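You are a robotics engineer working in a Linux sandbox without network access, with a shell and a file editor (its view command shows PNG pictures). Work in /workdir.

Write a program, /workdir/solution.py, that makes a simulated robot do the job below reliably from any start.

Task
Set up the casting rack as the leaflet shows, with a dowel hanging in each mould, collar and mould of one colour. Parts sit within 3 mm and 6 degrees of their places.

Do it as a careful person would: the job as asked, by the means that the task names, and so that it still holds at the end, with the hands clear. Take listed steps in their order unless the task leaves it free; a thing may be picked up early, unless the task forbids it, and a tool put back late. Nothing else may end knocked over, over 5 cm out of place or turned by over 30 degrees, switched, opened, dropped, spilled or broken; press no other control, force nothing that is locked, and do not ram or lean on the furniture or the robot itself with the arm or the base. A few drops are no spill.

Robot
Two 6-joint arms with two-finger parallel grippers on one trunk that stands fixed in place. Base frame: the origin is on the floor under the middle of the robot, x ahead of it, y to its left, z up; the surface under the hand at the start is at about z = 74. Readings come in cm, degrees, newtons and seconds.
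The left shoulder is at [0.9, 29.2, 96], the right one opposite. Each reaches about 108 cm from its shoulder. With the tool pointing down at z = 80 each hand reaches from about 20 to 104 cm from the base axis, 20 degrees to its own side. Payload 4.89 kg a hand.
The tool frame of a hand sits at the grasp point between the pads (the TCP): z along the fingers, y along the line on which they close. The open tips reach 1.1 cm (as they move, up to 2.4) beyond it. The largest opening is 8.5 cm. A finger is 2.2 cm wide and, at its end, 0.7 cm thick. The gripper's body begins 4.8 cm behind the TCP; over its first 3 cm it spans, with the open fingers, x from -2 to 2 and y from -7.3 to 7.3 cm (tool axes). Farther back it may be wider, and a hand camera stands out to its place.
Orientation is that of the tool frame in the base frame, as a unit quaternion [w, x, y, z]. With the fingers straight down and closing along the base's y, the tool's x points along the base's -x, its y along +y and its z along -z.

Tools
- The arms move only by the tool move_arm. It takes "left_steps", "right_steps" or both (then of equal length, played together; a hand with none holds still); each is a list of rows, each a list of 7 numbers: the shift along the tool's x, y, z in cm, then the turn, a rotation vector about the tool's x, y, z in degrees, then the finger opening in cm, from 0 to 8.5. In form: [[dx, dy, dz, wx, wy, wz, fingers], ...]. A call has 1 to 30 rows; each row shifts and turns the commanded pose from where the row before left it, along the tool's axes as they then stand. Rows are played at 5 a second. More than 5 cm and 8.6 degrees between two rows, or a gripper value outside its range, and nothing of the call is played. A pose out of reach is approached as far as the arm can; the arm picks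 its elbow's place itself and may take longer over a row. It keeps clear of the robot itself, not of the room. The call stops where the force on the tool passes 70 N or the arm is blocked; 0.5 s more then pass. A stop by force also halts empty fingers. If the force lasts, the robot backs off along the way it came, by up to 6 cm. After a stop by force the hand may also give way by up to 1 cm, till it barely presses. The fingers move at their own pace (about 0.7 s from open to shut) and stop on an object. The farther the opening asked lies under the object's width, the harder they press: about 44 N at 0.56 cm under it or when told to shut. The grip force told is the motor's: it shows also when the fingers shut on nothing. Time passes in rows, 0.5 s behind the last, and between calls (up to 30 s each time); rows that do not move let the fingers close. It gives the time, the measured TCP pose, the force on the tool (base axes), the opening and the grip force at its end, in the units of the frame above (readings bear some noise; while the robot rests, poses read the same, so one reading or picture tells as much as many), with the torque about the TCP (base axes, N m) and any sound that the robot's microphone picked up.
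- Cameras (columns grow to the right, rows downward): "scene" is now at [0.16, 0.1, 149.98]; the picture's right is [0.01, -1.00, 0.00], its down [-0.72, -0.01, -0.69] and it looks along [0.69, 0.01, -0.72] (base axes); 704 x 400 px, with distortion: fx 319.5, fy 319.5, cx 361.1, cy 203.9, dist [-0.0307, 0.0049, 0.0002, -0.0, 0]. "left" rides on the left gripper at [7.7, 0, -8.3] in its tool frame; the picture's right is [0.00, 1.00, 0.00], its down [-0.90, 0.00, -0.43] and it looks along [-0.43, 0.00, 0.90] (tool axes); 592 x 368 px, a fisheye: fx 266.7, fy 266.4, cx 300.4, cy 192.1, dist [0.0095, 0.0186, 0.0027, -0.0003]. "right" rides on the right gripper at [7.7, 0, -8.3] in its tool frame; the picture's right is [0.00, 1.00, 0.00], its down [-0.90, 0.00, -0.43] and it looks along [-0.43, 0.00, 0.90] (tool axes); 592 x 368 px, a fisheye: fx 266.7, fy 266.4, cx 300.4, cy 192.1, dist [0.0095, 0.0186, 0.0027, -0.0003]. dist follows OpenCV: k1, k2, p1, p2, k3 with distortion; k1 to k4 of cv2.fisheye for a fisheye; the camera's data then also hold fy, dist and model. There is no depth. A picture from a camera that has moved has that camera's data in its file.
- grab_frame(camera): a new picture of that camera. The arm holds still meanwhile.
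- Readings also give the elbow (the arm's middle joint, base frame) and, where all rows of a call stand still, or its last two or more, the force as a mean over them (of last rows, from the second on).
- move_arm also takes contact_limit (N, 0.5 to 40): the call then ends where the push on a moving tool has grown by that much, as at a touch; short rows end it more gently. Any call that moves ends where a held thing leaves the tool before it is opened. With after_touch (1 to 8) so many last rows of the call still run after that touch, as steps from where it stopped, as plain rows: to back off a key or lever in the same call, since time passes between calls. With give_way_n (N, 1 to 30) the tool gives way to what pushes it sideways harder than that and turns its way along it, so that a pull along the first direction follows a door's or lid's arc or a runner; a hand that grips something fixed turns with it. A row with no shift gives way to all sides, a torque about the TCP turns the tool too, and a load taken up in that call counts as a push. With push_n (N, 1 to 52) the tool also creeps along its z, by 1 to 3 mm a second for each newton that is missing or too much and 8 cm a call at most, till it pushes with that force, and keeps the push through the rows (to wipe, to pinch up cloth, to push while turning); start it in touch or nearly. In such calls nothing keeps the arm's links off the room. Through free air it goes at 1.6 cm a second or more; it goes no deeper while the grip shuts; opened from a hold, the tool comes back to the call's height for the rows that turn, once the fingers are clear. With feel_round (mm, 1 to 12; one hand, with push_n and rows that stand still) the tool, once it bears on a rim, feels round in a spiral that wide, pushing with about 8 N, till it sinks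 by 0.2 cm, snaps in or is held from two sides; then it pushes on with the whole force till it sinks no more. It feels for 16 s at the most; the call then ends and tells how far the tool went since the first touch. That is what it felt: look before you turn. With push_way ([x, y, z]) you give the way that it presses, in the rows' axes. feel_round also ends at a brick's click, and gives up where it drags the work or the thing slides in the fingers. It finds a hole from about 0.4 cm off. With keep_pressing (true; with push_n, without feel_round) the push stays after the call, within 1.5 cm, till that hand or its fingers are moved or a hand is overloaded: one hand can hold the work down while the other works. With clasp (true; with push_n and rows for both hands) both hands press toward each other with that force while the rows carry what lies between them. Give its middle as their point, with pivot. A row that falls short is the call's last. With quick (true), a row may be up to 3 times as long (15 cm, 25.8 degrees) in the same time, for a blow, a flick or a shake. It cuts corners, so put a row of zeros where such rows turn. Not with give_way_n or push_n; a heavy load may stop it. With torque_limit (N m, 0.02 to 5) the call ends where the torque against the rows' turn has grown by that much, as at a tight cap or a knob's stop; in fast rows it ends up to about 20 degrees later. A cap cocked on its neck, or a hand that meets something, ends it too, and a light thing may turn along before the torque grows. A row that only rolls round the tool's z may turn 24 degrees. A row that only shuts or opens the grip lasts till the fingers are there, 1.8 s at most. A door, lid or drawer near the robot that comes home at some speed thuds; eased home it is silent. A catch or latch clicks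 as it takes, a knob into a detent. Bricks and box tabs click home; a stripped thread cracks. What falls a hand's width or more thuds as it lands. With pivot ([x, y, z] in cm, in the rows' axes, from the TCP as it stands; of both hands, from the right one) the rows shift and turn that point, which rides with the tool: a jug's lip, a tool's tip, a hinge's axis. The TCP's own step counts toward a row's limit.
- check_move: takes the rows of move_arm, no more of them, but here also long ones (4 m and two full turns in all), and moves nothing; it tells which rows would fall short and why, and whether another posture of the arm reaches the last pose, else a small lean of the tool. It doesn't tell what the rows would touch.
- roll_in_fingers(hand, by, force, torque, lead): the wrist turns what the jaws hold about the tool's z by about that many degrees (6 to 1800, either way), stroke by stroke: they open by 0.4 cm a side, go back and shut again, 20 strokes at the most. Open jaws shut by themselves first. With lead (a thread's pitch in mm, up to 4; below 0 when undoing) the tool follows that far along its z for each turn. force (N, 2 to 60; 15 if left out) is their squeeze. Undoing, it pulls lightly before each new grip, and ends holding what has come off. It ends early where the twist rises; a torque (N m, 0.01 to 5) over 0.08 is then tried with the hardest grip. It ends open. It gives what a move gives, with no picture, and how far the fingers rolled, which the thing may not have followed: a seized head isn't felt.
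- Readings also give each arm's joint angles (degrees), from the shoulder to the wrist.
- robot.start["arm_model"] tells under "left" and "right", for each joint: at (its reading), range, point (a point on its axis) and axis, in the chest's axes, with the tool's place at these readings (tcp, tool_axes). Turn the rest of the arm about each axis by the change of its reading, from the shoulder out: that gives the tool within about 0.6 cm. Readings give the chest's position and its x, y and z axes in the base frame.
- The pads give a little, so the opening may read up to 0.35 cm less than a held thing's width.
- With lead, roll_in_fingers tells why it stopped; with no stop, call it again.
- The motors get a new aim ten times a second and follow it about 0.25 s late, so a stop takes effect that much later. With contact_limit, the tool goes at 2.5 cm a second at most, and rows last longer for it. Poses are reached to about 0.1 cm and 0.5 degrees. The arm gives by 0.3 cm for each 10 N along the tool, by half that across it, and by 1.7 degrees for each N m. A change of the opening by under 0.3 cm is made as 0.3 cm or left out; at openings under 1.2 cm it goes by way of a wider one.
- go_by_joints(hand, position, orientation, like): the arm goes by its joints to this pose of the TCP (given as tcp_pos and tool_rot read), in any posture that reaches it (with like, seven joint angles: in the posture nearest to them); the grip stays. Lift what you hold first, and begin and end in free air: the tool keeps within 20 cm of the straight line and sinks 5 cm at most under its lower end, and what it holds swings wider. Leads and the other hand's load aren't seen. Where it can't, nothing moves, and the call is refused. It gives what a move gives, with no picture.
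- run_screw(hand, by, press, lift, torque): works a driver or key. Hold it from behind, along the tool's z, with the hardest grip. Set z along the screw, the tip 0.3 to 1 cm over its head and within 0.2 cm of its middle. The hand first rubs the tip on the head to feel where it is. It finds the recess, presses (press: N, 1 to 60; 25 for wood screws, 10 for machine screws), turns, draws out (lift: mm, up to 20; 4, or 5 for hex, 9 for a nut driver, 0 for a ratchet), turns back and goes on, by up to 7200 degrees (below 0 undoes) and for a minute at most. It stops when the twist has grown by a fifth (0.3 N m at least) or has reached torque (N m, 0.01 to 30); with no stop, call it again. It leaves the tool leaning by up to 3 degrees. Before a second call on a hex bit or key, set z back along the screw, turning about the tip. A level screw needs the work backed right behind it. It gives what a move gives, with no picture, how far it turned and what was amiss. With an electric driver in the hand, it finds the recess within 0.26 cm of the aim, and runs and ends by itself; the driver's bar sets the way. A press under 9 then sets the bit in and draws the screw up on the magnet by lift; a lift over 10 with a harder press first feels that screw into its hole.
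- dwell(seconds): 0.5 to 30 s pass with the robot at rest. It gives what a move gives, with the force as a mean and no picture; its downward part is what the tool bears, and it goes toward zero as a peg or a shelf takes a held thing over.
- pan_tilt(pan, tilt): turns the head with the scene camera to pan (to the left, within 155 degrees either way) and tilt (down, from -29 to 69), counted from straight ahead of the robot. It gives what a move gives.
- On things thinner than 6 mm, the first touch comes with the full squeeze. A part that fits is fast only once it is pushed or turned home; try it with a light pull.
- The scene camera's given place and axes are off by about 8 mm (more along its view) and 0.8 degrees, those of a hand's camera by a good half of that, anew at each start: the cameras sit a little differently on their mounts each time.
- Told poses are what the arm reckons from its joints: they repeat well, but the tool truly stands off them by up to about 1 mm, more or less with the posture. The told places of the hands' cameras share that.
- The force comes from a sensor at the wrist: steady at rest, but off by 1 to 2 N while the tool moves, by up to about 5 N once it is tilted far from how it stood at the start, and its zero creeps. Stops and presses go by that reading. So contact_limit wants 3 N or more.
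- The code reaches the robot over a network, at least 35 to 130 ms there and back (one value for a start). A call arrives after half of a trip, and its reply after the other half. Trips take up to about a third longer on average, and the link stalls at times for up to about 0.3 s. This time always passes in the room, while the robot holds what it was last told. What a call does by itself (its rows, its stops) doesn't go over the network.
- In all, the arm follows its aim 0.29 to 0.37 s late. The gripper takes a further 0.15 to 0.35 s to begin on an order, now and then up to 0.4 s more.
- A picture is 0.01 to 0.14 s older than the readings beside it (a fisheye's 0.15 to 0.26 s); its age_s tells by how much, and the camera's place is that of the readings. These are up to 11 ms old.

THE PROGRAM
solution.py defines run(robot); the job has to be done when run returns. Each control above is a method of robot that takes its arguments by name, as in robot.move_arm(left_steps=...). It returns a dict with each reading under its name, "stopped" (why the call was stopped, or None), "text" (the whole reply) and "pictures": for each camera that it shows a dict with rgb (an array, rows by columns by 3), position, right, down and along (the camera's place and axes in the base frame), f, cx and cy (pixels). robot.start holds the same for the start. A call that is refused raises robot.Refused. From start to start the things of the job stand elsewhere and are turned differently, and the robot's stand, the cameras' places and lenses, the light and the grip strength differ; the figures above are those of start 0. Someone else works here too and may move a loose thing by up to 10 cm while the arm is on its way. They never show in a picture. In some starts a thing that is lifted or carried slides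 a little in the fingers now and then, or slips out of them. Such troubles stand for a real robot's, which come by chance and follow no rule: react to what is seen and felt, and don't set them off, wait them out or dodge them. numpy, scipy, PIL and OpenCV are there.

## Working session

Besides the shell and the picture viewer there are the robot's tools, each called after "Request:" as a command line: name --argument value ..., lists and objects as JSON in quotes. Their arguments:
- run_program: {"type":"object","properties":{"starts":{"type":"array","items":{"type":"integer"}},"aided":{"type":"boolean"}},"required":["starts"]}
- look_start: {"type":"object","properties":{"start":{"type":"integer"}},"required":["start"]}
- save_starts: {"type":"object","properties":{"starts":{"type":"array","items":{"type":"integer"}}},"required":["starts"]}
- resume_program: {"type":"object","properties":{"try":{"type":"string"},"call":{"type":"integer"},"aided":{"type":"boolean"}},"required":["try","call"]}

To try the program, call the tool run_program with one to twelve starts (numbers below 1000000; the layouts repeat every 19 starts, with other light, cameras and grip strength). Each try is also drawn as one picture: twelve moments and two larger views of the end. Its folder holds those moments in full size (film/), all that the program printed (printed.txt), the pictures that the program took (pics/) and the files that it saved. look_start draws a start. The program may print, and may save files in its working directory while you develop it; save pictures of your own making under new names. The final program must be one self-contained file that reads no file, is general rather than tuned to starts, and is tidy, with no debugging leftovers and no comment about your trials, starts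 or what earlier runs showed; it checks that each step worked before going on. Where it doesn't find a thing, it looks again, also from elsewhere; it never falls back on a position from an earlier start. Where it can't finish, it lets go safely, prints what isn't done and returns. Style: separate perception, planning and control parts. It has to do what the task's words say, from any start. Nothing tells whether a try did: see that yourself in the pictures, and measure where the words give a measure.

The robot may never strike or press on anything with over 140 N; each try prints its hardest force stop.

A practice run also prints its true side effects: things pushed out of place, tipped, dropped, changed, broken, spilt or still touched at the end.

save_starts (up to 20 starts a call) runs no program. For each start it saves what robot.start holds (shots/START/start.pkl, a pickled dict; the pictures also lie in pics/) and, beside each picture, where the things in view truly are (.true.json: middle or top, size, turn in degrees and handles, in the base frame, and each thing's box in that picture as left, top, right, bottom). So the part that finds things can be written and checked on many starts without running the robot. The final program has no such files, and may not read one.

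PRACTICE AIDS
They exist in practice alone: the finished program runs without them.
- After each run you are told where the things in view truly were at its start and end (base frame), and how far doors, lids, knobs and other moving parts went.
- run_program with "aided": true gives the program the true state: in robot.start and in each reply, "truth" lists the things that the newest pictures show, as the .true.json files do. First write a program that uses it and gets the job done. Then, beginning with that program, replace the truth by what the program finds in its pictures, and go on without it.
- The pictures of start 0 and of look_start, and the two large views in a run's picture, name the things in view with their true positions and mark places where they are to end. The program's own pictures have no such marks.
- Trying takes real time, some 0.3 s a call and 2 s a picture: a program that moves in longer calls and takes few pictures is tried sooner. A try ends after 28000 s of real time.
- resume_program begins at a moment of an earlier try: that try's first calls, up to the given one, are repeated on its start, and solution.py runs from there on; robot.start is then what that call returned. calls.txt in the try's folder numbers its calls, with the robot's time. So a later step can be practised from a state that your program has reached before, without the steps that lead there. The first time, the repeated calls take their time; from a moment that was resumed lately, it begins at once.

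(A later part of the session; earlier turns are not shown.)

```bash
cd /workdir; cat src/50_control.py src/60_job.py
```

```text
# ---------------------------------------------------------------------------
# Control: one arm
# ---------------------------------------------------------------------------

MOST_ROWS = 30
TOUCH, PRESS = 5.0, 16.0
SQUEEZE = 1.2
SETTLING = 0.3


class Setback(Exception):
    """A step didn't go as planned; the job looks again and goes on."""


class Load:
    """A part in a hand: its width there, the tool's pose in its frame, and where it was taken from."""

    def __init__(self, part, width, grip):
        self.part, self.width, self.grip = part, width, grip
        self.origin = Spot(part.pose, STAND_TOP - DOWEL_STAND_FLOOR)
        self.tries = 0


class Arm:
    """Moves one hand and takes its pictures. aim is the pose that the hand was last told to take."""

    def __init__(self, robot, hand):
        self.robot, self.hand = robot, hand
        self.camera = Camera()
        self.load = self.dropped = None
        self.note(robot.start)
        self.aim, self.asked = self.pose, min(self.opening, WIDEST)

    def note(self, reply):
        w, x, y, z = reply[self.hand + "_tool_rot"]
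        self.pose = Pose(reply[self.hand + "_tcp_pos"], Rotation.from_quat([x, y, z, w]).as_matrix())
        self.opening = reply[self.hand + "_grip_width"]
        self.force = np.array(reply[self.hand + "_force"])  # dev

    def play(self, poses, touch):
        """Plays poses as the rows of one call. Returns whether the hand got to the last one."""
        rows = [a.step_to(b).tolist() + [float(self.asked)] for a, b in zip([self.aim] + poses, poses)]
        try:
            reply = self.robot.move_arm(**{self.hand + "_steps": rows}, **({"contact_limit": touch} if touch else {}))
        except self.robot.Refused as refusal:
            raise Setback(f"a move was refused ({refusal})") from refusal
        self.note(reply)
        arrived = not reply["stopped"] and np.linalg.norm(self.pose.p - poses[-1].p) < 1.0
        if not arrived and "force on the tool changed" not in str(reply["stopped"]): log("   stop", self.hand, (reply["stopped"] or reply["text"])[:110], self.force, (self.pose.p - poses[-1].p).round(2))  # dev
        self.aim = poses[-1] if arrived else self.pose
        if self.load:
            part = self.load.part
            part.pose = self.aim * self.load.grip.inverse()
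            if self.opening < (self.load.width + self.asked) / 2:
                self.load, self.dropped = None, part
                raise Setback(f"the {part} slipped out of the fingers")
        return arrived

    def follow(self, poses, touch=None):
        """Follows poses, with touch ending at a push of that size. Returns whether the hand went all the way."""
        return all(self.play(poses[first:first + MOST_ROWS], touch) for first in range(0, len(poses), MOST_ROWS))

    def move(self, poses, touch=None):
        if not self.follow(poses, touch):
            raise Setback(f"the {self.hand} arm was stopped on its way")

    def lower(self, poses, touch):
        """Follows poses that end straight downward, until a touch. The aim stays on that line, though the arm gives."""
        if not self.follow(poses, touch):
            offset = self.pose.p - poses[-1].p
            if np.hypot(*offset[:2]) < 0.4:
                self.aim = poses[-1].shifted(offset[2] * EZ)

    def open(self, opening, then=()):
        """Sets the fingers' opening, and then follows these poses."""
        self.load, self.asked = None, min(opening, WIDEST)
        self.move([self.aim] * 2 + list(then))

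    def close_on(self, width):
        """Shuts the fingers on a part of this width. Returns whether they hold such a one."""
        self.asked = max(0.0, width - SQUEEZE)
        self.follow([self.aim] * 2)
        log("   grip", width, self.opening, self.force)  # dev
        return -0.5 < self.opening - width < 0.3

    def look(self):
        time.sleep(SETTLING)
        picture = self.robot.grab_frame(camera=self.hand)["pictures"][self.hand]
        view = View(picture, self.camera, self.opening)
        self.aim = view.tool
        return view
# ---------------------------------------------------------------------------
# Control: the job
# ---------------------------------------------------------------------------

MOST_SETBACKS = 24
LOOK_HEIGHT = 2.0
ENTERED = {LEVEL: 0.14, JACKET: 0.14, MOULD: 0.14, UPRIGHT: 0.14, DOWEL: 0.5, BAR: np.inf}
TAP_ROUNDS = [[(0, 0), (-0.15, 0), (0.15, 0), (0, 0.15), (0, -0.15)],
              [(0, 0), (-0.14, 0.14), (-0.14, -0.14), (0.14, 0.14), (0.14, -0.14), (-0.3, 0), (0.3, 0)],
              [(0, 0), (0, 0.3), (0, -0.3), (-0.45, 0), (0.45, 0)]]
SINGLE_TAPS = [[tap] for tap in TAP_ROUNDS[0] + TAP_ROUNDS[1]]


class GiveUp(Exception):
    """The job can't be finished."""


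class Job:
    """Works through the leaflet; after any setback it frees the hands, looks again and goes on."""

    def __init__(self, robot):
        self.arms = {hand: Arm(robot, hand) for hand in HANDS}
        self.scene = self.planner = self.impasse = None
        self.inspected = False

    def do(self):
        for _ in range(MOST_SETBACKS):
            try:
                if not self.scene:
                    self.survey()
                self.free_hands()
                self.find_missing()
                while self.scene.due_seats():
                    checkpoint(self)  # dev
                    self.advance()
                if not self.inspected:
                    self.inspect()
                return
            except Setback as setback:
                print(f"Looking again: {setback}.")
        raise GiveUp("too many attempts failed")

    def finish(self):
        """Leaves the hands empty and clear, whatever came before."""
        for _ in range(4):
            try:
                if self.scene:
                    self.free_hands()
                for arm in self.arms.values():
                    self.park(arm)
                return
            except Setback as setback:
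                print(f"While withdrawing: {setback}.")

    def undone(self):
        if not self.scene:
            return ["every step"]
        return [str(seat) for seat in itertools.chain(*self.scene.steps) if not seat.part]

    # -- Getting about -------------------------------------------------------

    def fly(self, arm, goal):
        """Moves an empty hand directly between poses high over the table."""
        while not Postures(arm.hand, [goal]).slack[0] > 2:
            goal = goal.shifted(-EX)
        arm.move(sweep([waypoint(arm.hand, arm.aim), waypoint(arm.hand, goal)]))

    def way(self, arm, goal, opening, start=None, frontal=False):
        """The rows to a goal, with a pause at each corner."""
        errand = arm.hand, start or arm.aim, goal, opening, arm.load
        legs = frontal and self.planner.frontal_route(*errand) or self.planner.route(*errand)
        if not legs:
            raise Setback("there is no clear way")
        return [pose for leg in legs if leg for pose in leg + [leg[-1]] * (1 + (len(leg) > 1))]

    def travel(self, arm, goal):
        arm.move(self.way(arm, goal, arm.opening))

    def park(self, arm):
        goal = tool_pose(52, 48 * SIDES[arm.hand], 30)
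        if np.linalg.norm(arm.aim.p - goal.p) > 3:
            self.travel(arm, goal) if self.planner else self.fly(arm, goal)

    def call(self, hand):
        """The arm of this hand, with the other one out of its way."""
        self.park(self.arms[HANDS[hand == HANDS[0]]])
        return self.arms[hand]

    # -- Looking -------------------------------------------------------------

    def survey(self):
        """Finds the base, calibrates the cameras on it, and finds everything else."""
        views, base = [], None
        for x, y, height in ((58, 32, 34), (52, 18, 38), (62, 42, 38)):
            for hand, arm in self.arms.items():
                self.fly(arm, tool_pose(x, y * SIDES[hand], height))
                views.append(arm.look())
            base = find_base(Chart(views, *AREA))
            if base:
                break
        else:
            raise GiveUp("the base wasn't found")
        x, y, _ = base.pose.p
        for hand, side in SIDES.items():
            arm = self.call(hand)
            for dx, dy, height, yaw in ((-8, 33 * side, 22, 0), (12, 33 * side, 24, 0), (-2, 8 * side + 5, 18, 80),
                                        (-3, 8 * side, 23, 0), (-2, 8 * side - 5, 18, -80)):
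                self.fly(arm, tool_pose(x + dx, y + dy, height, yaw))
                views.append(arm.look())
        base = calibrate(base, [arm.camera for arm in self.arms.values()], views)
        labels, clarity = read_labels(base, views)
        chart = Chart(views, *AREA)
        scene = Scene(base, rack_seats(labels))
        if not convincing(evidence(base, views, ())) or clarity < 0.4 or not scene.chart_room(chart):
            raise Setback("the base and its surroundings weren't made out")
        scene.search(chart, 1.05)
        scene.chart_clutter(chart)
        self.scene, self.planner = scene, Planner(scene)
        log("survey", base.pose.p.round(2), round(base.pose.yaw, 2), labels, [str(Body(a, None, c)) for a, c, _ in scene.missing()])  # dev

    def look_from(self, hand, pose):
        """A picture from this pose, with the fingers wide open."""
        arm = self.call(hand)
        arm.open(WIDEST, self.way(arm, pose, WIDEST))
        return arm.look()

    def find_missing(self):
        """Looks for the parts that aren't accounted for, first where one was lost and then over the whole table."""
        outlooks, chart = self.planner.outlooks(self.scene.last_loss), Chart([], *AREA)
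        for least in np.linspace(1.15, 0.95, MOST_OUTLOOKS // 3):
            if not self.scene.missing():
                break
            views = [self.look_from(*outlook) for outlook in itertools.islice(outlooks, 3)]
            for part in self.scene.gone(views):
                self.scene.forget(part)
            chart.views += views
            self.scene.search(chart, least)
            log("  find", [(str(p), p.middle.round(1), round(p.pose.tilt)) for p in self.scene.parts[-1:]], [str(Body(a, None, c)) for a, c, _ in self.scene.missing()])  # dev

    def confirm(self, arm, part, reach):
        """Looks at a part that is to be picked up, and at its neighbours."""
        view = arm.look()
        seen = self.scene.sighting(part, view, reach)
        absent = [other for other in self.scene.gone([view]) if other is not part] + [part] * (not seen)
        for other in absent:
            self.scene.forget(other)
        if absent:
            raise Setback(f"the {absent[-1]} isn't where it was")
        shift = np.linalg.norm(seen.middle - part.middle)
        log("   seen", (seen.middle - part.middle).round(2), ev(seen, view, self.scene.bodies(part)))  # dev
        part.pose = seen.pose
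        if shift > 0.7:
            raise Setback(f"the {part} has shifted")
        return view

    def sight_rack(self, view, seat):
        """Notes where this view shows the base and what is to carry a seat's part."""
        base = self.scene.sighting(self.scene.base, view, 0.5) or self.scene.base_anew([view])
        log("   rack", base and (base.pose.p - self.scene.base.pose.p).round(2), base and round(base.pose.yaw - self.scene.base.pose.yaw, 2), ev(base, view, self.scene.bodies(self.scene.base)))  # dev
        if base:
            self.scene.move_rack(base.pose)
        for support in seat.supports:
            seen = self.scene.sighting(support.part, view, 0)
            log("   support", seen and (seen.pose.p - support.part.pose.p).round(2), ev(seen, view, self.scene.bodies(support.part)))  # dev
            if seen:
                support.part.pose = seen.pose

    def inspect(self):
        """Looks the finished rack over."""
        x, y, _ = self.scene.base.middle
        hand = HANDS[int(y < 0)]
        poses = [self.planner.viewpoint(hand, tool_pose(x - 12, y + aside, 24, pitch=25)) for aside in (9, -9)]
        views = [self.look_from(hand, pose) for pose in poses if pose]
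        base = self.scene.sighting(self.scene.base, views[-1], 0.5) or self.scene.base_anew(views) if views else None
        if not base:
            raise Setback("the base doesn't show")
        self.scene.move_rack(base.pose)
        amiss, self.inspected = self.scene.unseated(views), True
        for part in amiss:
            self.scene.forget(part)
        if amiss:
            raise Setback(f"the {amiss[0]} no longer shows in its place")

    # -- Handling ------------------------------------------------------------

    def advance(self):
        """Brings one part to its seat, or a step nearer to it."""
        seats = self.scene.due_seats()
        move = self.planner.next_move(seats)
        if not move:
            trouble = f"no way was found to bring the {seats[0]} to its place"
            if seats == self.impasse:
                raise GiveUp(trouble)
            self.impasse = seats
            for part in [part for part in self.scene.parts if part.shape is seats[0].shape and not part.seat]:
                self.scene.forget(part)
            raise Setback(trouble)
        place, transfer = move
        self.inspected = False
        arm = self.call(transfer.hand)
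        log(transfer.part, isinstance(place, Spot) and place.pose.p.round(0), arm.hand, round(transfer.cost, 1), transfer.width, waypoint(arm.hand, transfer.part.pose * transfer.grip).round(0), round(transfer.shortfall, 2))  # dev
        target = place.target(self.scene.base) * Pose.flat(0, 0, 0, transfer.twist)
        self.planner.tried += [(arm.hand, pose * transfer.grip) for pose in (transfer.part.pose, target)]
        self.take(arm, transfer)
        self.put(arm, place, transfer.twist, transfer.shortfall)
        self.planner.tried.clear()
        if isinstance(place, Spot):
            raise Setback(f"the {transfer.part} had to be set down on the way")

    def take(self, arm, transfer):
        """Closes the fingers on a part."""
        part = transfer.part
        tool = part.pose * transfer.grip
        tips = tool.to_world(pad_corners(transfer.width))[:, 2].min()
        over = part.skin[:, 2].max() + 1.5 - tips
        hover = risen(tool, max(TABLE_Z + TRAVEL_HEIGHT - tips, over))
        arm.open(transfer.opening, self.way(arm, hover, transfer.opening))
        self.confirm(arm, part, 1.2)
        tool = part.pose * transfer.grip
        above, near = risen(tool, over), risen(tool, 0.4)
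        arm.move(straight(arm.aim, above, 1.0) + straight(above, near, GUARDED_ROW) + straight(near, tool, GENTLE_ROW),
                 TOUCH)
        self.confirm(arm, part, 0.6)
        tool = Pose((part.pose * transfer.grip).p, arm.aim.R)
        if np.linalg.norm(tool.p - arm.aim.p) > 0.1:
            arm.follow(straight(arm.aim, tool, GENTLE_ROW), TOUCH)
        if not arm.close_on(transfer.width):
            self.scene.forget(part)
            raise Setback(f"the {part} wasn't gripped")
        arm.load = Load(part, transfer.width, closed_grip(transfer, arm.aim))

    def put(self, arm, place, twist, shortfall=0.0):
        """Carries the held part to a seat or a spot, lowers it in by sight and touch, and lets go of it."""
        part = arm.load.part
        target = place.target(self.scene.base) * Pose.flat(0, 0, 0, twist)
        drawn = risen(arm.aim, 3.6 if part.shape is DOWEL and part.standing else PARTING)
        hover = (target * arm.load.grip).shifted((place.depth + LOOK_HEIGHT + 1.0) * EZ)
        frontal = part.shape is DOWEL and isinstance(place, Seat)
        rows = straight(arm.aim, drawn, 0.6) + self.way(arm, hover, arm.opening, drawn, frontal)
        for taps in SINGLE_TAPS if part.shape in (BAR, DOWEL) else TAP_ROUNDS:
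            arm.move(rows + straight(rows[-1], rows[-1].shifted(-EZ), GUARDED_ROW))
            goal = self.line_up(arm, place)
            if self.insert(arm, goal, place, shortfall, taps):
                return self.leave(arm, place, shortfall)
            rise = max(1.5, goal.p[2] + place.depth + LOOK_HEIGHT + 1.0 - arm.aim.p[2])
            rows = straight(arm.aim, arm.aim.shifted(rise * EZ), 1.0)
        arm.move(rows)
        raise Setback(f"the {part} didn't go in")

    def line_up(self, arm, place):
        """Brings the held part over its place, as the camera shows both. Returns the tool's pose at that place."""
        load, part = arm.load, arm.load.part
        for _ in range(4):
            view = arm.look()
            seen = self.scene.held(part, view, load.grip)
            if not seen:
                raise Setback(f"the {part} doesn't show between the fingers")
            log("   held", load.grip.inverse().step_to(view.tool.inverse() * seen.pose).round(2), ev(seen, view, self.scene.bodies(part)))  # dev
            part.pose, load.grip = seen.pose, seen.pose.inverse() * view.tool
            if isinstance(place, Seat):
                self.sight_rack(view, place)
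            target = aligned(part.shape, place.target(self.scene.base), part.pose)
            over = target.shifted((place.depth + LOOK_HEIGHT) * EZ)
            errors = np.abs(over.to_world(part.shape.skin) - part.skin).max(0)
            log("   error", errors.round(2))  # dev
            if errors[:2].max() < 0.8 and errors[2] < 4.0:
                break
            arm.move(self.way(arm, over * load.grip, arm.opening) if errors[:2].max() > 3.0
                     else straight(arm.aim, over * load.grip, 1.0), TOUCH)
        return target * load.grip

    def insert(self, arm, goal, place, shortfall, taps):
        """Lowers the held part until it bears; while that is on a rim, tries again at the next of these offsets.

        A part that has entered but binds is pressed on. Returns whether it went all the way.
        """
        sideways = unit(goal.R[:, 1] * (1, 1, 0))
        mouth, home = max(place.depth, shortfall), shortfall + place.slack
        for along, across in taps:
            aimed = goal.shifted(along * np.cross(EZ, sideways) + across * sideways)
            over, bottom = aimed.shifted((mouth + 0.4) * EZ), aimed.shifted((shortfall - 0.4) * EZ)
            poses = [arm.aim]
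            if arm.aim.p[2] < over.p[2]:
                poses += straight(arm.aim, arm.aim.shifted((over.p[2] - arm.aim.p[2] + 0.3) * EZ), GUARDED_ROW)
            poses += straight(poses[-1], over, GUARDED_ROW) + [over]
            arm.lower(poses[1:] + descent(over, bottom), TOUCH)
            gap = arm.pose.p[2] - goal.p[2]
            log("   lowered", along, across, round(gap, 2), arm.force)  # dev
            if home <= gap < place.depth - ENTERED[arm.load.part.shape]:
                arm.lower(straight(arm.aim, bottom, GENTLE_ROW if gap < 2 else GUARDED_ROW / 2), PRESS)
                gap = arm.pose.p[2] - goal.p[2]
                log("   lowered", 9, 9, round(gap, 2), arm.force)  # dev
            if gap < home:
                return True
            if gap > mouth + 0.8:
                break
        return False

    def leave(self, arm, place, shortfall):
        """Lets go of the held part, and checks that it sits in its place."""
        part, scene = arm.load.part, self.scene
        part.pose = aligned(part.shape, place.target(scene.base), part.pose)
        tips = arm.aim.to_world(pad_corners(arm.opening))[:, 2].min()
        clear = risen(arm.aim, part.skin[:, 2].max() + shortfall + 2.5 - tips)
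        arm.open(arm.load.width + RELEASE_MARGIN, straight(arm.aim, clear, 1.0))
        view = arm.look()
        if isinstance(place, Seat):
            self.sight_rack(view, place)
        seen = scene.sighting(part, view, 0.5)
        log("   verify", seen and (seen.pose.p - place.target(scene.base).p).round(2), ev(seen, view, scene.bodies(part)))  # dev
        if not seen or isinstance(place, Seat) and not place.holds(seen, scene.base):
            scene.forget(part)
            raise Setback(f"the {part} doesn't sit in its place")
        part.pose = seen.pose
        scene.settle()

    def free_hands(self):
        """Sets down what a hand still holds, and raises the hands over the parts."""
        for arm in self.arms.values():
            if arm.load:
                self.unload(arm)
            if arm.dropped:
                self.scene.forget(arm.dropped)
                arm.dropped = None
            lack = TABLE_Z + TRAVEL_HEIGHT + 2.5 - arm.aim.p[2]
            if lack > 0:
                arm.open(max(arm.opening + 1.0, arm.asked), straight(arm.aim, risen(arm.aim, lack), 1.0))

    def unload(self, arm):
        """Puts the held part back or on a free spot; failing that, lowers it where it is until it bears."""
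        load = arm.load
        way_out = load.tries < 3 and self.planner.unloading(arm.hand, load)
        load.origin, load.tries = None, load.tries + 1
        if way_out:
            return self.put(arm, *way_out)
        drop = load.part.skin[:, 2].min() - TABLE_Z + 0.5
        arm.follow(straight(arm.aim, arm.aim.shifted(-drop * EZ), GUARDED_ROW / 2), TOUCH)
        arm.dropped = load.part
        arm.open(load.width + RELEASE_MARGIN)


def run(robot):
    job = Job(robot)
    try:
        job.do()
    except GiveUp as reason:
        print(f"Stopped: {reason}.")
    job.finish()
    undone = job.undone()
    print("Not done: " + ", ".join(undone) + "." if undone else "The rack is set up.")
```

```bash
cd /workdir; cat src/35_scene.py; cat build.py
```

```text
# ---------------------------------------------------------------------------
# Perception: what is where
# ---------------------------------------------------------------------------

AREA = (30, -70), (120, 75)
LEANING = np.array([1.0, 1.0, 0, 2.0, 2.0, 0])
SURE = 0.8
FREE = np.array([1.0, 1.0, 1.0, 8.0, 8.0, 8.0])


def usual_rests(shape):
    """The ways in which a part is laid out for the job."""
    if shape is BAR:
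        return [resting(BAR, STANDING, lift) for lift in (BAR_REST_TOP, 0)] + [resting(BAR, about(EX, 24))]
    return [resting(shape, STANDING, DOWEL_STAND_FLOOR if shape is DOWEL else 0)]


def lying_attitudes(shape):
    """How a part may lie; one with a collar or a lip lies aslant."""
    aslant = {DOWEL: [about(EY, 86.3)], MOULD: [about(EY, 85)]}
    return {BAR: [ON_EDGE], UPRIGHT: [ON_SIDE, ON_EDGE], **aslant}.get(shape, [ON_SIDE])


def fallen_rests(shape):
    """The ways in which a part may come to lie, on the table or on the base."""
    attitudes = lying_attitudes(shape) + [ON_HEAD] * (shape in (LEVEL, MOULD))
    return ([resting(shape, attitude) for attitude in attitudes]
            + [resting(shape, attitude, BASE_TOP) for attitude in attitudes + [STANDING]])


def yaws_to_try(shape, rest):
    """The turns about the vertical that make a resting shape look different."""
    if not shape.period and abs(rest.R[2, 2]) > 0.99:
        return np.zeros(1)
    return np.arange(0, 180 if rest.tilt < 1 else 360, 3 if shape is BAR else 12)


def right_way_up(body):
    """The body with its z upward, if it is one that is the same either way."""
    if body.shape in (JACKET, BAR) and body.pose.tilt > 90:
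        return body.at(body.pose * Pose(2 * body.shape.middle, ON_HEAD))
    return body


def merit(found):
    return (found.edges + 0.5 * found.paint) * convincing(found, 0.45)


class Scene:
    """The base, the parts that are accounted for, and what has to be kept clear of."""

    def __init__(self, base, steps):
        self.base, self.steps = base, steps
        self.parts = []
        self.fixtures = []
        self.table = None
        self.clutter = None
        self.last_loss = base.middle

    def bodies(self, *left_out):
        return [body for body in [self.base] + self.parts + self.fixtures if body not in left_out]

    def loose(self, shape, colour):
        return [part for part in self.parts if (part.shape, part.colour, part.seat) == (shape, colour, None)]

    def due_seats(self):
        """The empty seats of the first of the leaflet's steps that isn't complete."""
        empty = [[seat for seat in seats if not seat.part] for seats in self.steps]
        return next(filter(None, empty), [])

    def missing(self):
        """The kinds of part of which some aren't accounted for, with their number."""
        counts = [(shape, colour, count - sum((part.shape, part.colour) == (shape, colour) for part in self.parts))
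                  for shape, colour, count in KIT]
        return [entry for entry in counts if entry[2] > 0]

    def on_table(self, places, margin=0.0):
        pose, half = self.table
        return (np.abs((places[..., :2] - pose.p[:2]) @ pose.R[:2, :2]) < half - margin).all(-1)

    def chart_room(self, chart):
        """Finds the table and the leaflet, and fences off the wall behind and the neighbour's table."""
        self.table, leaflet = find_table(chart), find_leaflet(chart, self.base)
        if not self.table or not leaflet:
            return False
        pose, (depth, width) = self.table
        wall = plain("wall", Box((depth + 1.0, -width - 30, 0), (depth + 10, width + 30, 80)))
        neighbour = plain("next table", Box((-depth, -width - 40, -5), (depth, -width - 5, 10)))
        self.fixtures = [leaflet, Body(wall, pose), Body(neighbour, pose)]
        return True

    def chart_clutter(self, chart):
        self.clutter = Clutter(chart, self.on_table(chart.cells), self.bodies())

    def move_rack(self, pose):
        """Notes a new pose of the base; what sits in it goes along."""
        shift = pose * self.base.pose.inverse()
        for body in [self.base] + [part for part in self.parts if part.seat]:
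            body.pose = shift * body.pose

    def forget(self, part):
        self.parts.remove(part)
        self.last_loss = part.middle
        if part.seat:
            part.seat.part = None

    def settle(self):
        """Gives each empty seat the loose part that sits in it, if any."""
        for seat in itertools.chain(*self.steps):
            for part in self.loose(seat.shape, seat.colour):
                if not seat.part and seat.holds(part, self.base):
                    part.seat, seat.part = seat, part

    def search(self, chart, least):
        """Looks for the parts that aren't accounted for: as laid out, in their seats, and as they may have fallen.

        Finds of less than the least merit are passed over.
        """
        for shape, colour, count in self.missing():
            guesses = [(score + 0.15, body) for score, body in self.guesses(chart, shape, colour, count, False)]
            if sum(score > 1.35 for score, _ in guesses) < count:
                astray = self.seat_guesses(chart.views, shape, colour) + (
                    self.dowel_guesses(chart, colour) if shape is DOWEL else self.guesses(chart, shape, colour, count, True))
                guesses += [(score, body) for score, body in astray if self.borne(body)]
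            for score, body in sorted(guesses, key=lambda guess: -guess[0]):
                apart = all(np.linalg.norm(body.middle - part.middle) > 2 for part in self.parts if part.shape is shape)
                if score > least and count and apart:
                    log("   merit", body, round(score, 2))  # dev
                    self.parts.append(right_way_up(body))
                    count -= 1
        self.settle()

    def seat_guesses(self, views, shape, colour):
        """Bodies fitted in and on the seats for this shape, each with its merit."""
        others, found = self.bodies(), []
        for seat in itertools.chain(*self.steps):
            if seat.shape is shape and not seat.part:
                for share in (0, 0.5, 1):
                    body = Body(shape, (self.base.pose * seat.place).shifted(share * seat.depth * EZ), colour)
                    near = best_views(body, views, others, 4)
                    body = fit(body, near, others, FREE, COARSE if share else FINE)
                    found.append((merit(evidence(body, near, others)), body))
        return found

    def guesses(self, chart, shape, colour, count, fallen):
        """Bodies fitted at the likeliest spots of a chart, each with its merit. A fallen one may lean on something."""
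        others, found = self.bodies(), []
        allowed = self.on_table(chart.cells, -1.0)
        for rest in usual_rests(shape) + (fallen_rests(shape) if fallen else []):
            yaws = yaws_to_try(shape, rest)
            turns = [0] if len(yaws) == 1 else (-3, -1.5, 0, 1.5, 3) if shape is BAR else np.arange(-16, 17, 4)
            if shape is UPRIGHT and rest.tilt < 1:
                turns = np.arange(-90, 90, 10)
            for pose in chart.spots(shape, colour, rest, yaws, allowed, count + 1 + (count > 1)):
                body = Body(shape, pose, colour)
                views = best_views(body, chart.views, others, 4 if fallen or shape is BAR else 3)
                body = scan(body, [turned(body, angle) for angle in turns], shift_grid(EX, EY, 1.2, 0.2), views, others)
                if shape is BAR or fallen and self.gap_round(body) < 1.0:
                    body = fit(body, views, others, FREE, COARSE)
                else:
                    body = fit(body, views, others, LEANING if shape is DOWEL else ON_TABLE)
                if self.has_room(body):
                    found.append((merit(evidence(body, views, others)), body))
        return found

    def dowel_guesses(self, chart, colour):
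        """Dowels fitted wherever a collar shows, however they lie or lean, each with its merit."""
        others, found = self.bodies(), []
        for collar in chart.knobs(colour, 0.8, np.arange(0.9, 15, 0.6), self.on_table(chart.cells, -1.0), 14):
            views = [view for view in chart.views if view.shows(collar[None], self.parts + [self.base])[0]]
            for body in dowels_from(collar, colour, views, 2) if views else ():
                near = best_views(body, chart.views, others, 4)
                body = fit(body, near, others, FREE, COARSE)
                if self.has_room(body):
                    found.append((merit(evidence(body, near, others)), body))
        return found

    def has_room(self, body):
        """Whether a body could be there: over the table, and neither inside another nor floating high."""
        skin = body.skin
        clear = all(other.distance(skin).min() > -0.8 for other in self.bodies())
        return clear and -0.5 < skin[:, 2].min() - TABLE_Z < PIN_TOP + 1

    def gap_round(self, body):
        """How far a body is from the nearest thing other than the table."""
        things = self.bodies() + ([self.clutter] if self.clutter else [])
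        return min(thing.distance(body.skin).min() for thing in things)

    def borne(self, body):
        """Whether a body has something under it to rest on."""
        return min(body.skin[:, 2].min() - TABLE_Z, self.gap_round(body)) < 0.5

    def sighting(self, body, view, reach=1.0):
        """The body as this view shows it, if it is within reach of where it was believed to be; else None."""
        others = self.bodies(body)
        spread = LEANING if body.shape is DOWEL and body.standing else ON_TABLE
        seen = fit(body, [view], others, spread)
        found = evidence(seen, [view], others)
        if found.edges < SURE and reach:
            turns = np.arange(-2, 3) * 6 / body.shape.radius if body.shape.period or not body.standing else [0]
            shifted = scan(body, [turned(body, angle) for angle in turns], shift_grid(EX, EY, reach, 0.1),
                           [view], others, 0.1)
            shifted = fit(shifted, [view], others, spread)
            better = evidence(shifted, [view], others)
            if better.edges > found.edges + 0.05:
                seen, found = shifted, better
        return seen if convincing(found) and (reach or found.edges > SURE - 0.05 and found.count > 40) else None

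    def base_anew(self, views):
        """The base as these views show it, wherever that is; else None."""
        rough = find_base(Chart(views, *AREA))
        if not rough:
            return None
        others = [part for part in self.parts if not part.seat]
        base = scan(rough, [turned(rough, angle) for angle in range(-3, 4)], shift_grid(EX, EY, 2.0, 0.2), views, others)
        base = fit(base, views, others, ON_TABLE, COARSE)
        return base if evidence(base, views, others).edges > SURE - 0.1 else None

    def unseated(self, views):
        """The parts that these views no longer show in their seats. A jacket is told by the mould that hides it."""
        amiss = []
        for part in [part for part in self.parts if part.shape is not JACKET]:
            others = self.bodies(part)
            seen = fit(part, views, others, LEANING if part.shape is DOWEL else ON_TABLE)
            found = evidence(seen, views, others)
            log("   inspect", part, np.round(found, 2), (seen.middle - (self.base.pose * part.seat.place).to_world(part.shape.middle)).round(2), round(seen.pose.tilt, 1))  # dev
            if found.count >= 40 and not (convincing(found) and part.seat.holds(seen, self.base)):
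                amiss.append(part)
        return amiss

    def gone(self, views):
        """The loose parts whose place these views show bare."""
        absent = []
        for part in self.parts:
            near = [view for view in views if np.linalg.norm(part.middle - view.pose.p) < 36]
            if near and not part.seat:
                painted, others = part.pose.to_world(part.shape.painted), self.bodies(part)
                found = np.concatenate([view.materials(painted, others) for view in near])
                bare = (found == MATERIALS.index("table")).sum()
                if bare > max(3, 0.4 * (found != MATERIALS.index("unseen")).sum()):
                    if not any(self.sighting(part, view) for view in near):
                        absent.append(part)
        return absent

    def held(self, part, view, grip):
        """The part as this view shows it between the fingers, where it was last held by this grip; else None.

        One view tells distance poorly, so its foot is taken to be as high as before unless it has clearly slid.
        """
        others = self.bodies(part)
        expected = part.at(view.tool * grip.inverse())
        pads = view.tool * Pose((0, 0, fingertip(view.opening) - PAD_DEPTH))
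        hanging = part.shape is DOWEL and expected.pose.tilt < 35
        if hanging:
            expected = swung_to_band(expected, view, pads)
        ray = pads.to_local(view.pose.p)
        sight_line = pads * Pose(R=about(EY, np.degrees(np.arctan2(-ray[0], -ray[2]))))
        lean = 1.0 if part.shape is DOWEL or not expected.standing else 0.2
        firm = fit(expected, [view], others, (0.05, 0.1, 0.15, 0.4, lean, 0.4), FINE, sight_line)
        swung = fit(expected, [view], others, (0.05, 0.1, 0.15, 0.4, 3.0, 0.4), COARSE, sight_line)
        span = 60 / part.shape.radius + 6
        scanned = scan(expected, swings(expected, pads, np.linspace(-span, span, 25)),
                       shift_grid(pads.R[:, 0], pads.R[:, 2], 1.5, 0.1), [view], others, 0.1)
        slid = [fit(body, [view], others, (0.4, 0.15, 0.4, 1.5, 4.0, 1.0), reaches, pads)
                for body, reaches in ((swung, COARSE), (scanned, FINE))]
        candidates = [firm, swung] + slid
        scores = np.array([evidence(body, [view], others).edges for body in candidates]) + (0.07, 0.03, 0, 0)
        log("   scores", scores.round(2))  # dev
        seen = candidates[scores.argmax()]
        aside = sight_line.to_local(seen.pose.to_world(expected.pose.to_local(pads.p)))[0]
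        rise, bearing = seen.pose.p[2] - expected.pose.p[2], seen.pose.p - view.pose.p
        if abs(aside) < 0.12 and abs(rise) < 0.3:
            seen.pose = seen.pose.shifted(-rise * unit(bearing) / min(unit(bearing)[2], -0.5))
        if hanging:
            seen = swung_to_band(seen, view, pads)
        return seen if scores.max() > 0.5 else None
import glob,sys,json
dev='--dev' in sys.argv
parts=[open(f).read().rstrip('\n')+'\n' for f in sorted(glob.glob('/workdir/src/*.py'))]
src='\n\n'.join(parts)
if dev:
    opt=dict(eval('dict('+(sys.argv[2] if len(sys.argv)>2 else '')+')'))
    src+=open('/workdir/dev/hook.py').read().replace("_json.loads('''@OPT@''')",repr(opt))
else: src=''.join(l for l in src.splitlines(True) if not l.rstrip().endswith('# dev'))
open('/workdir/solution.py','w').write(src)
compile(src,'solution.py','exec'); print(len(src.splitlines()),'lines')
```

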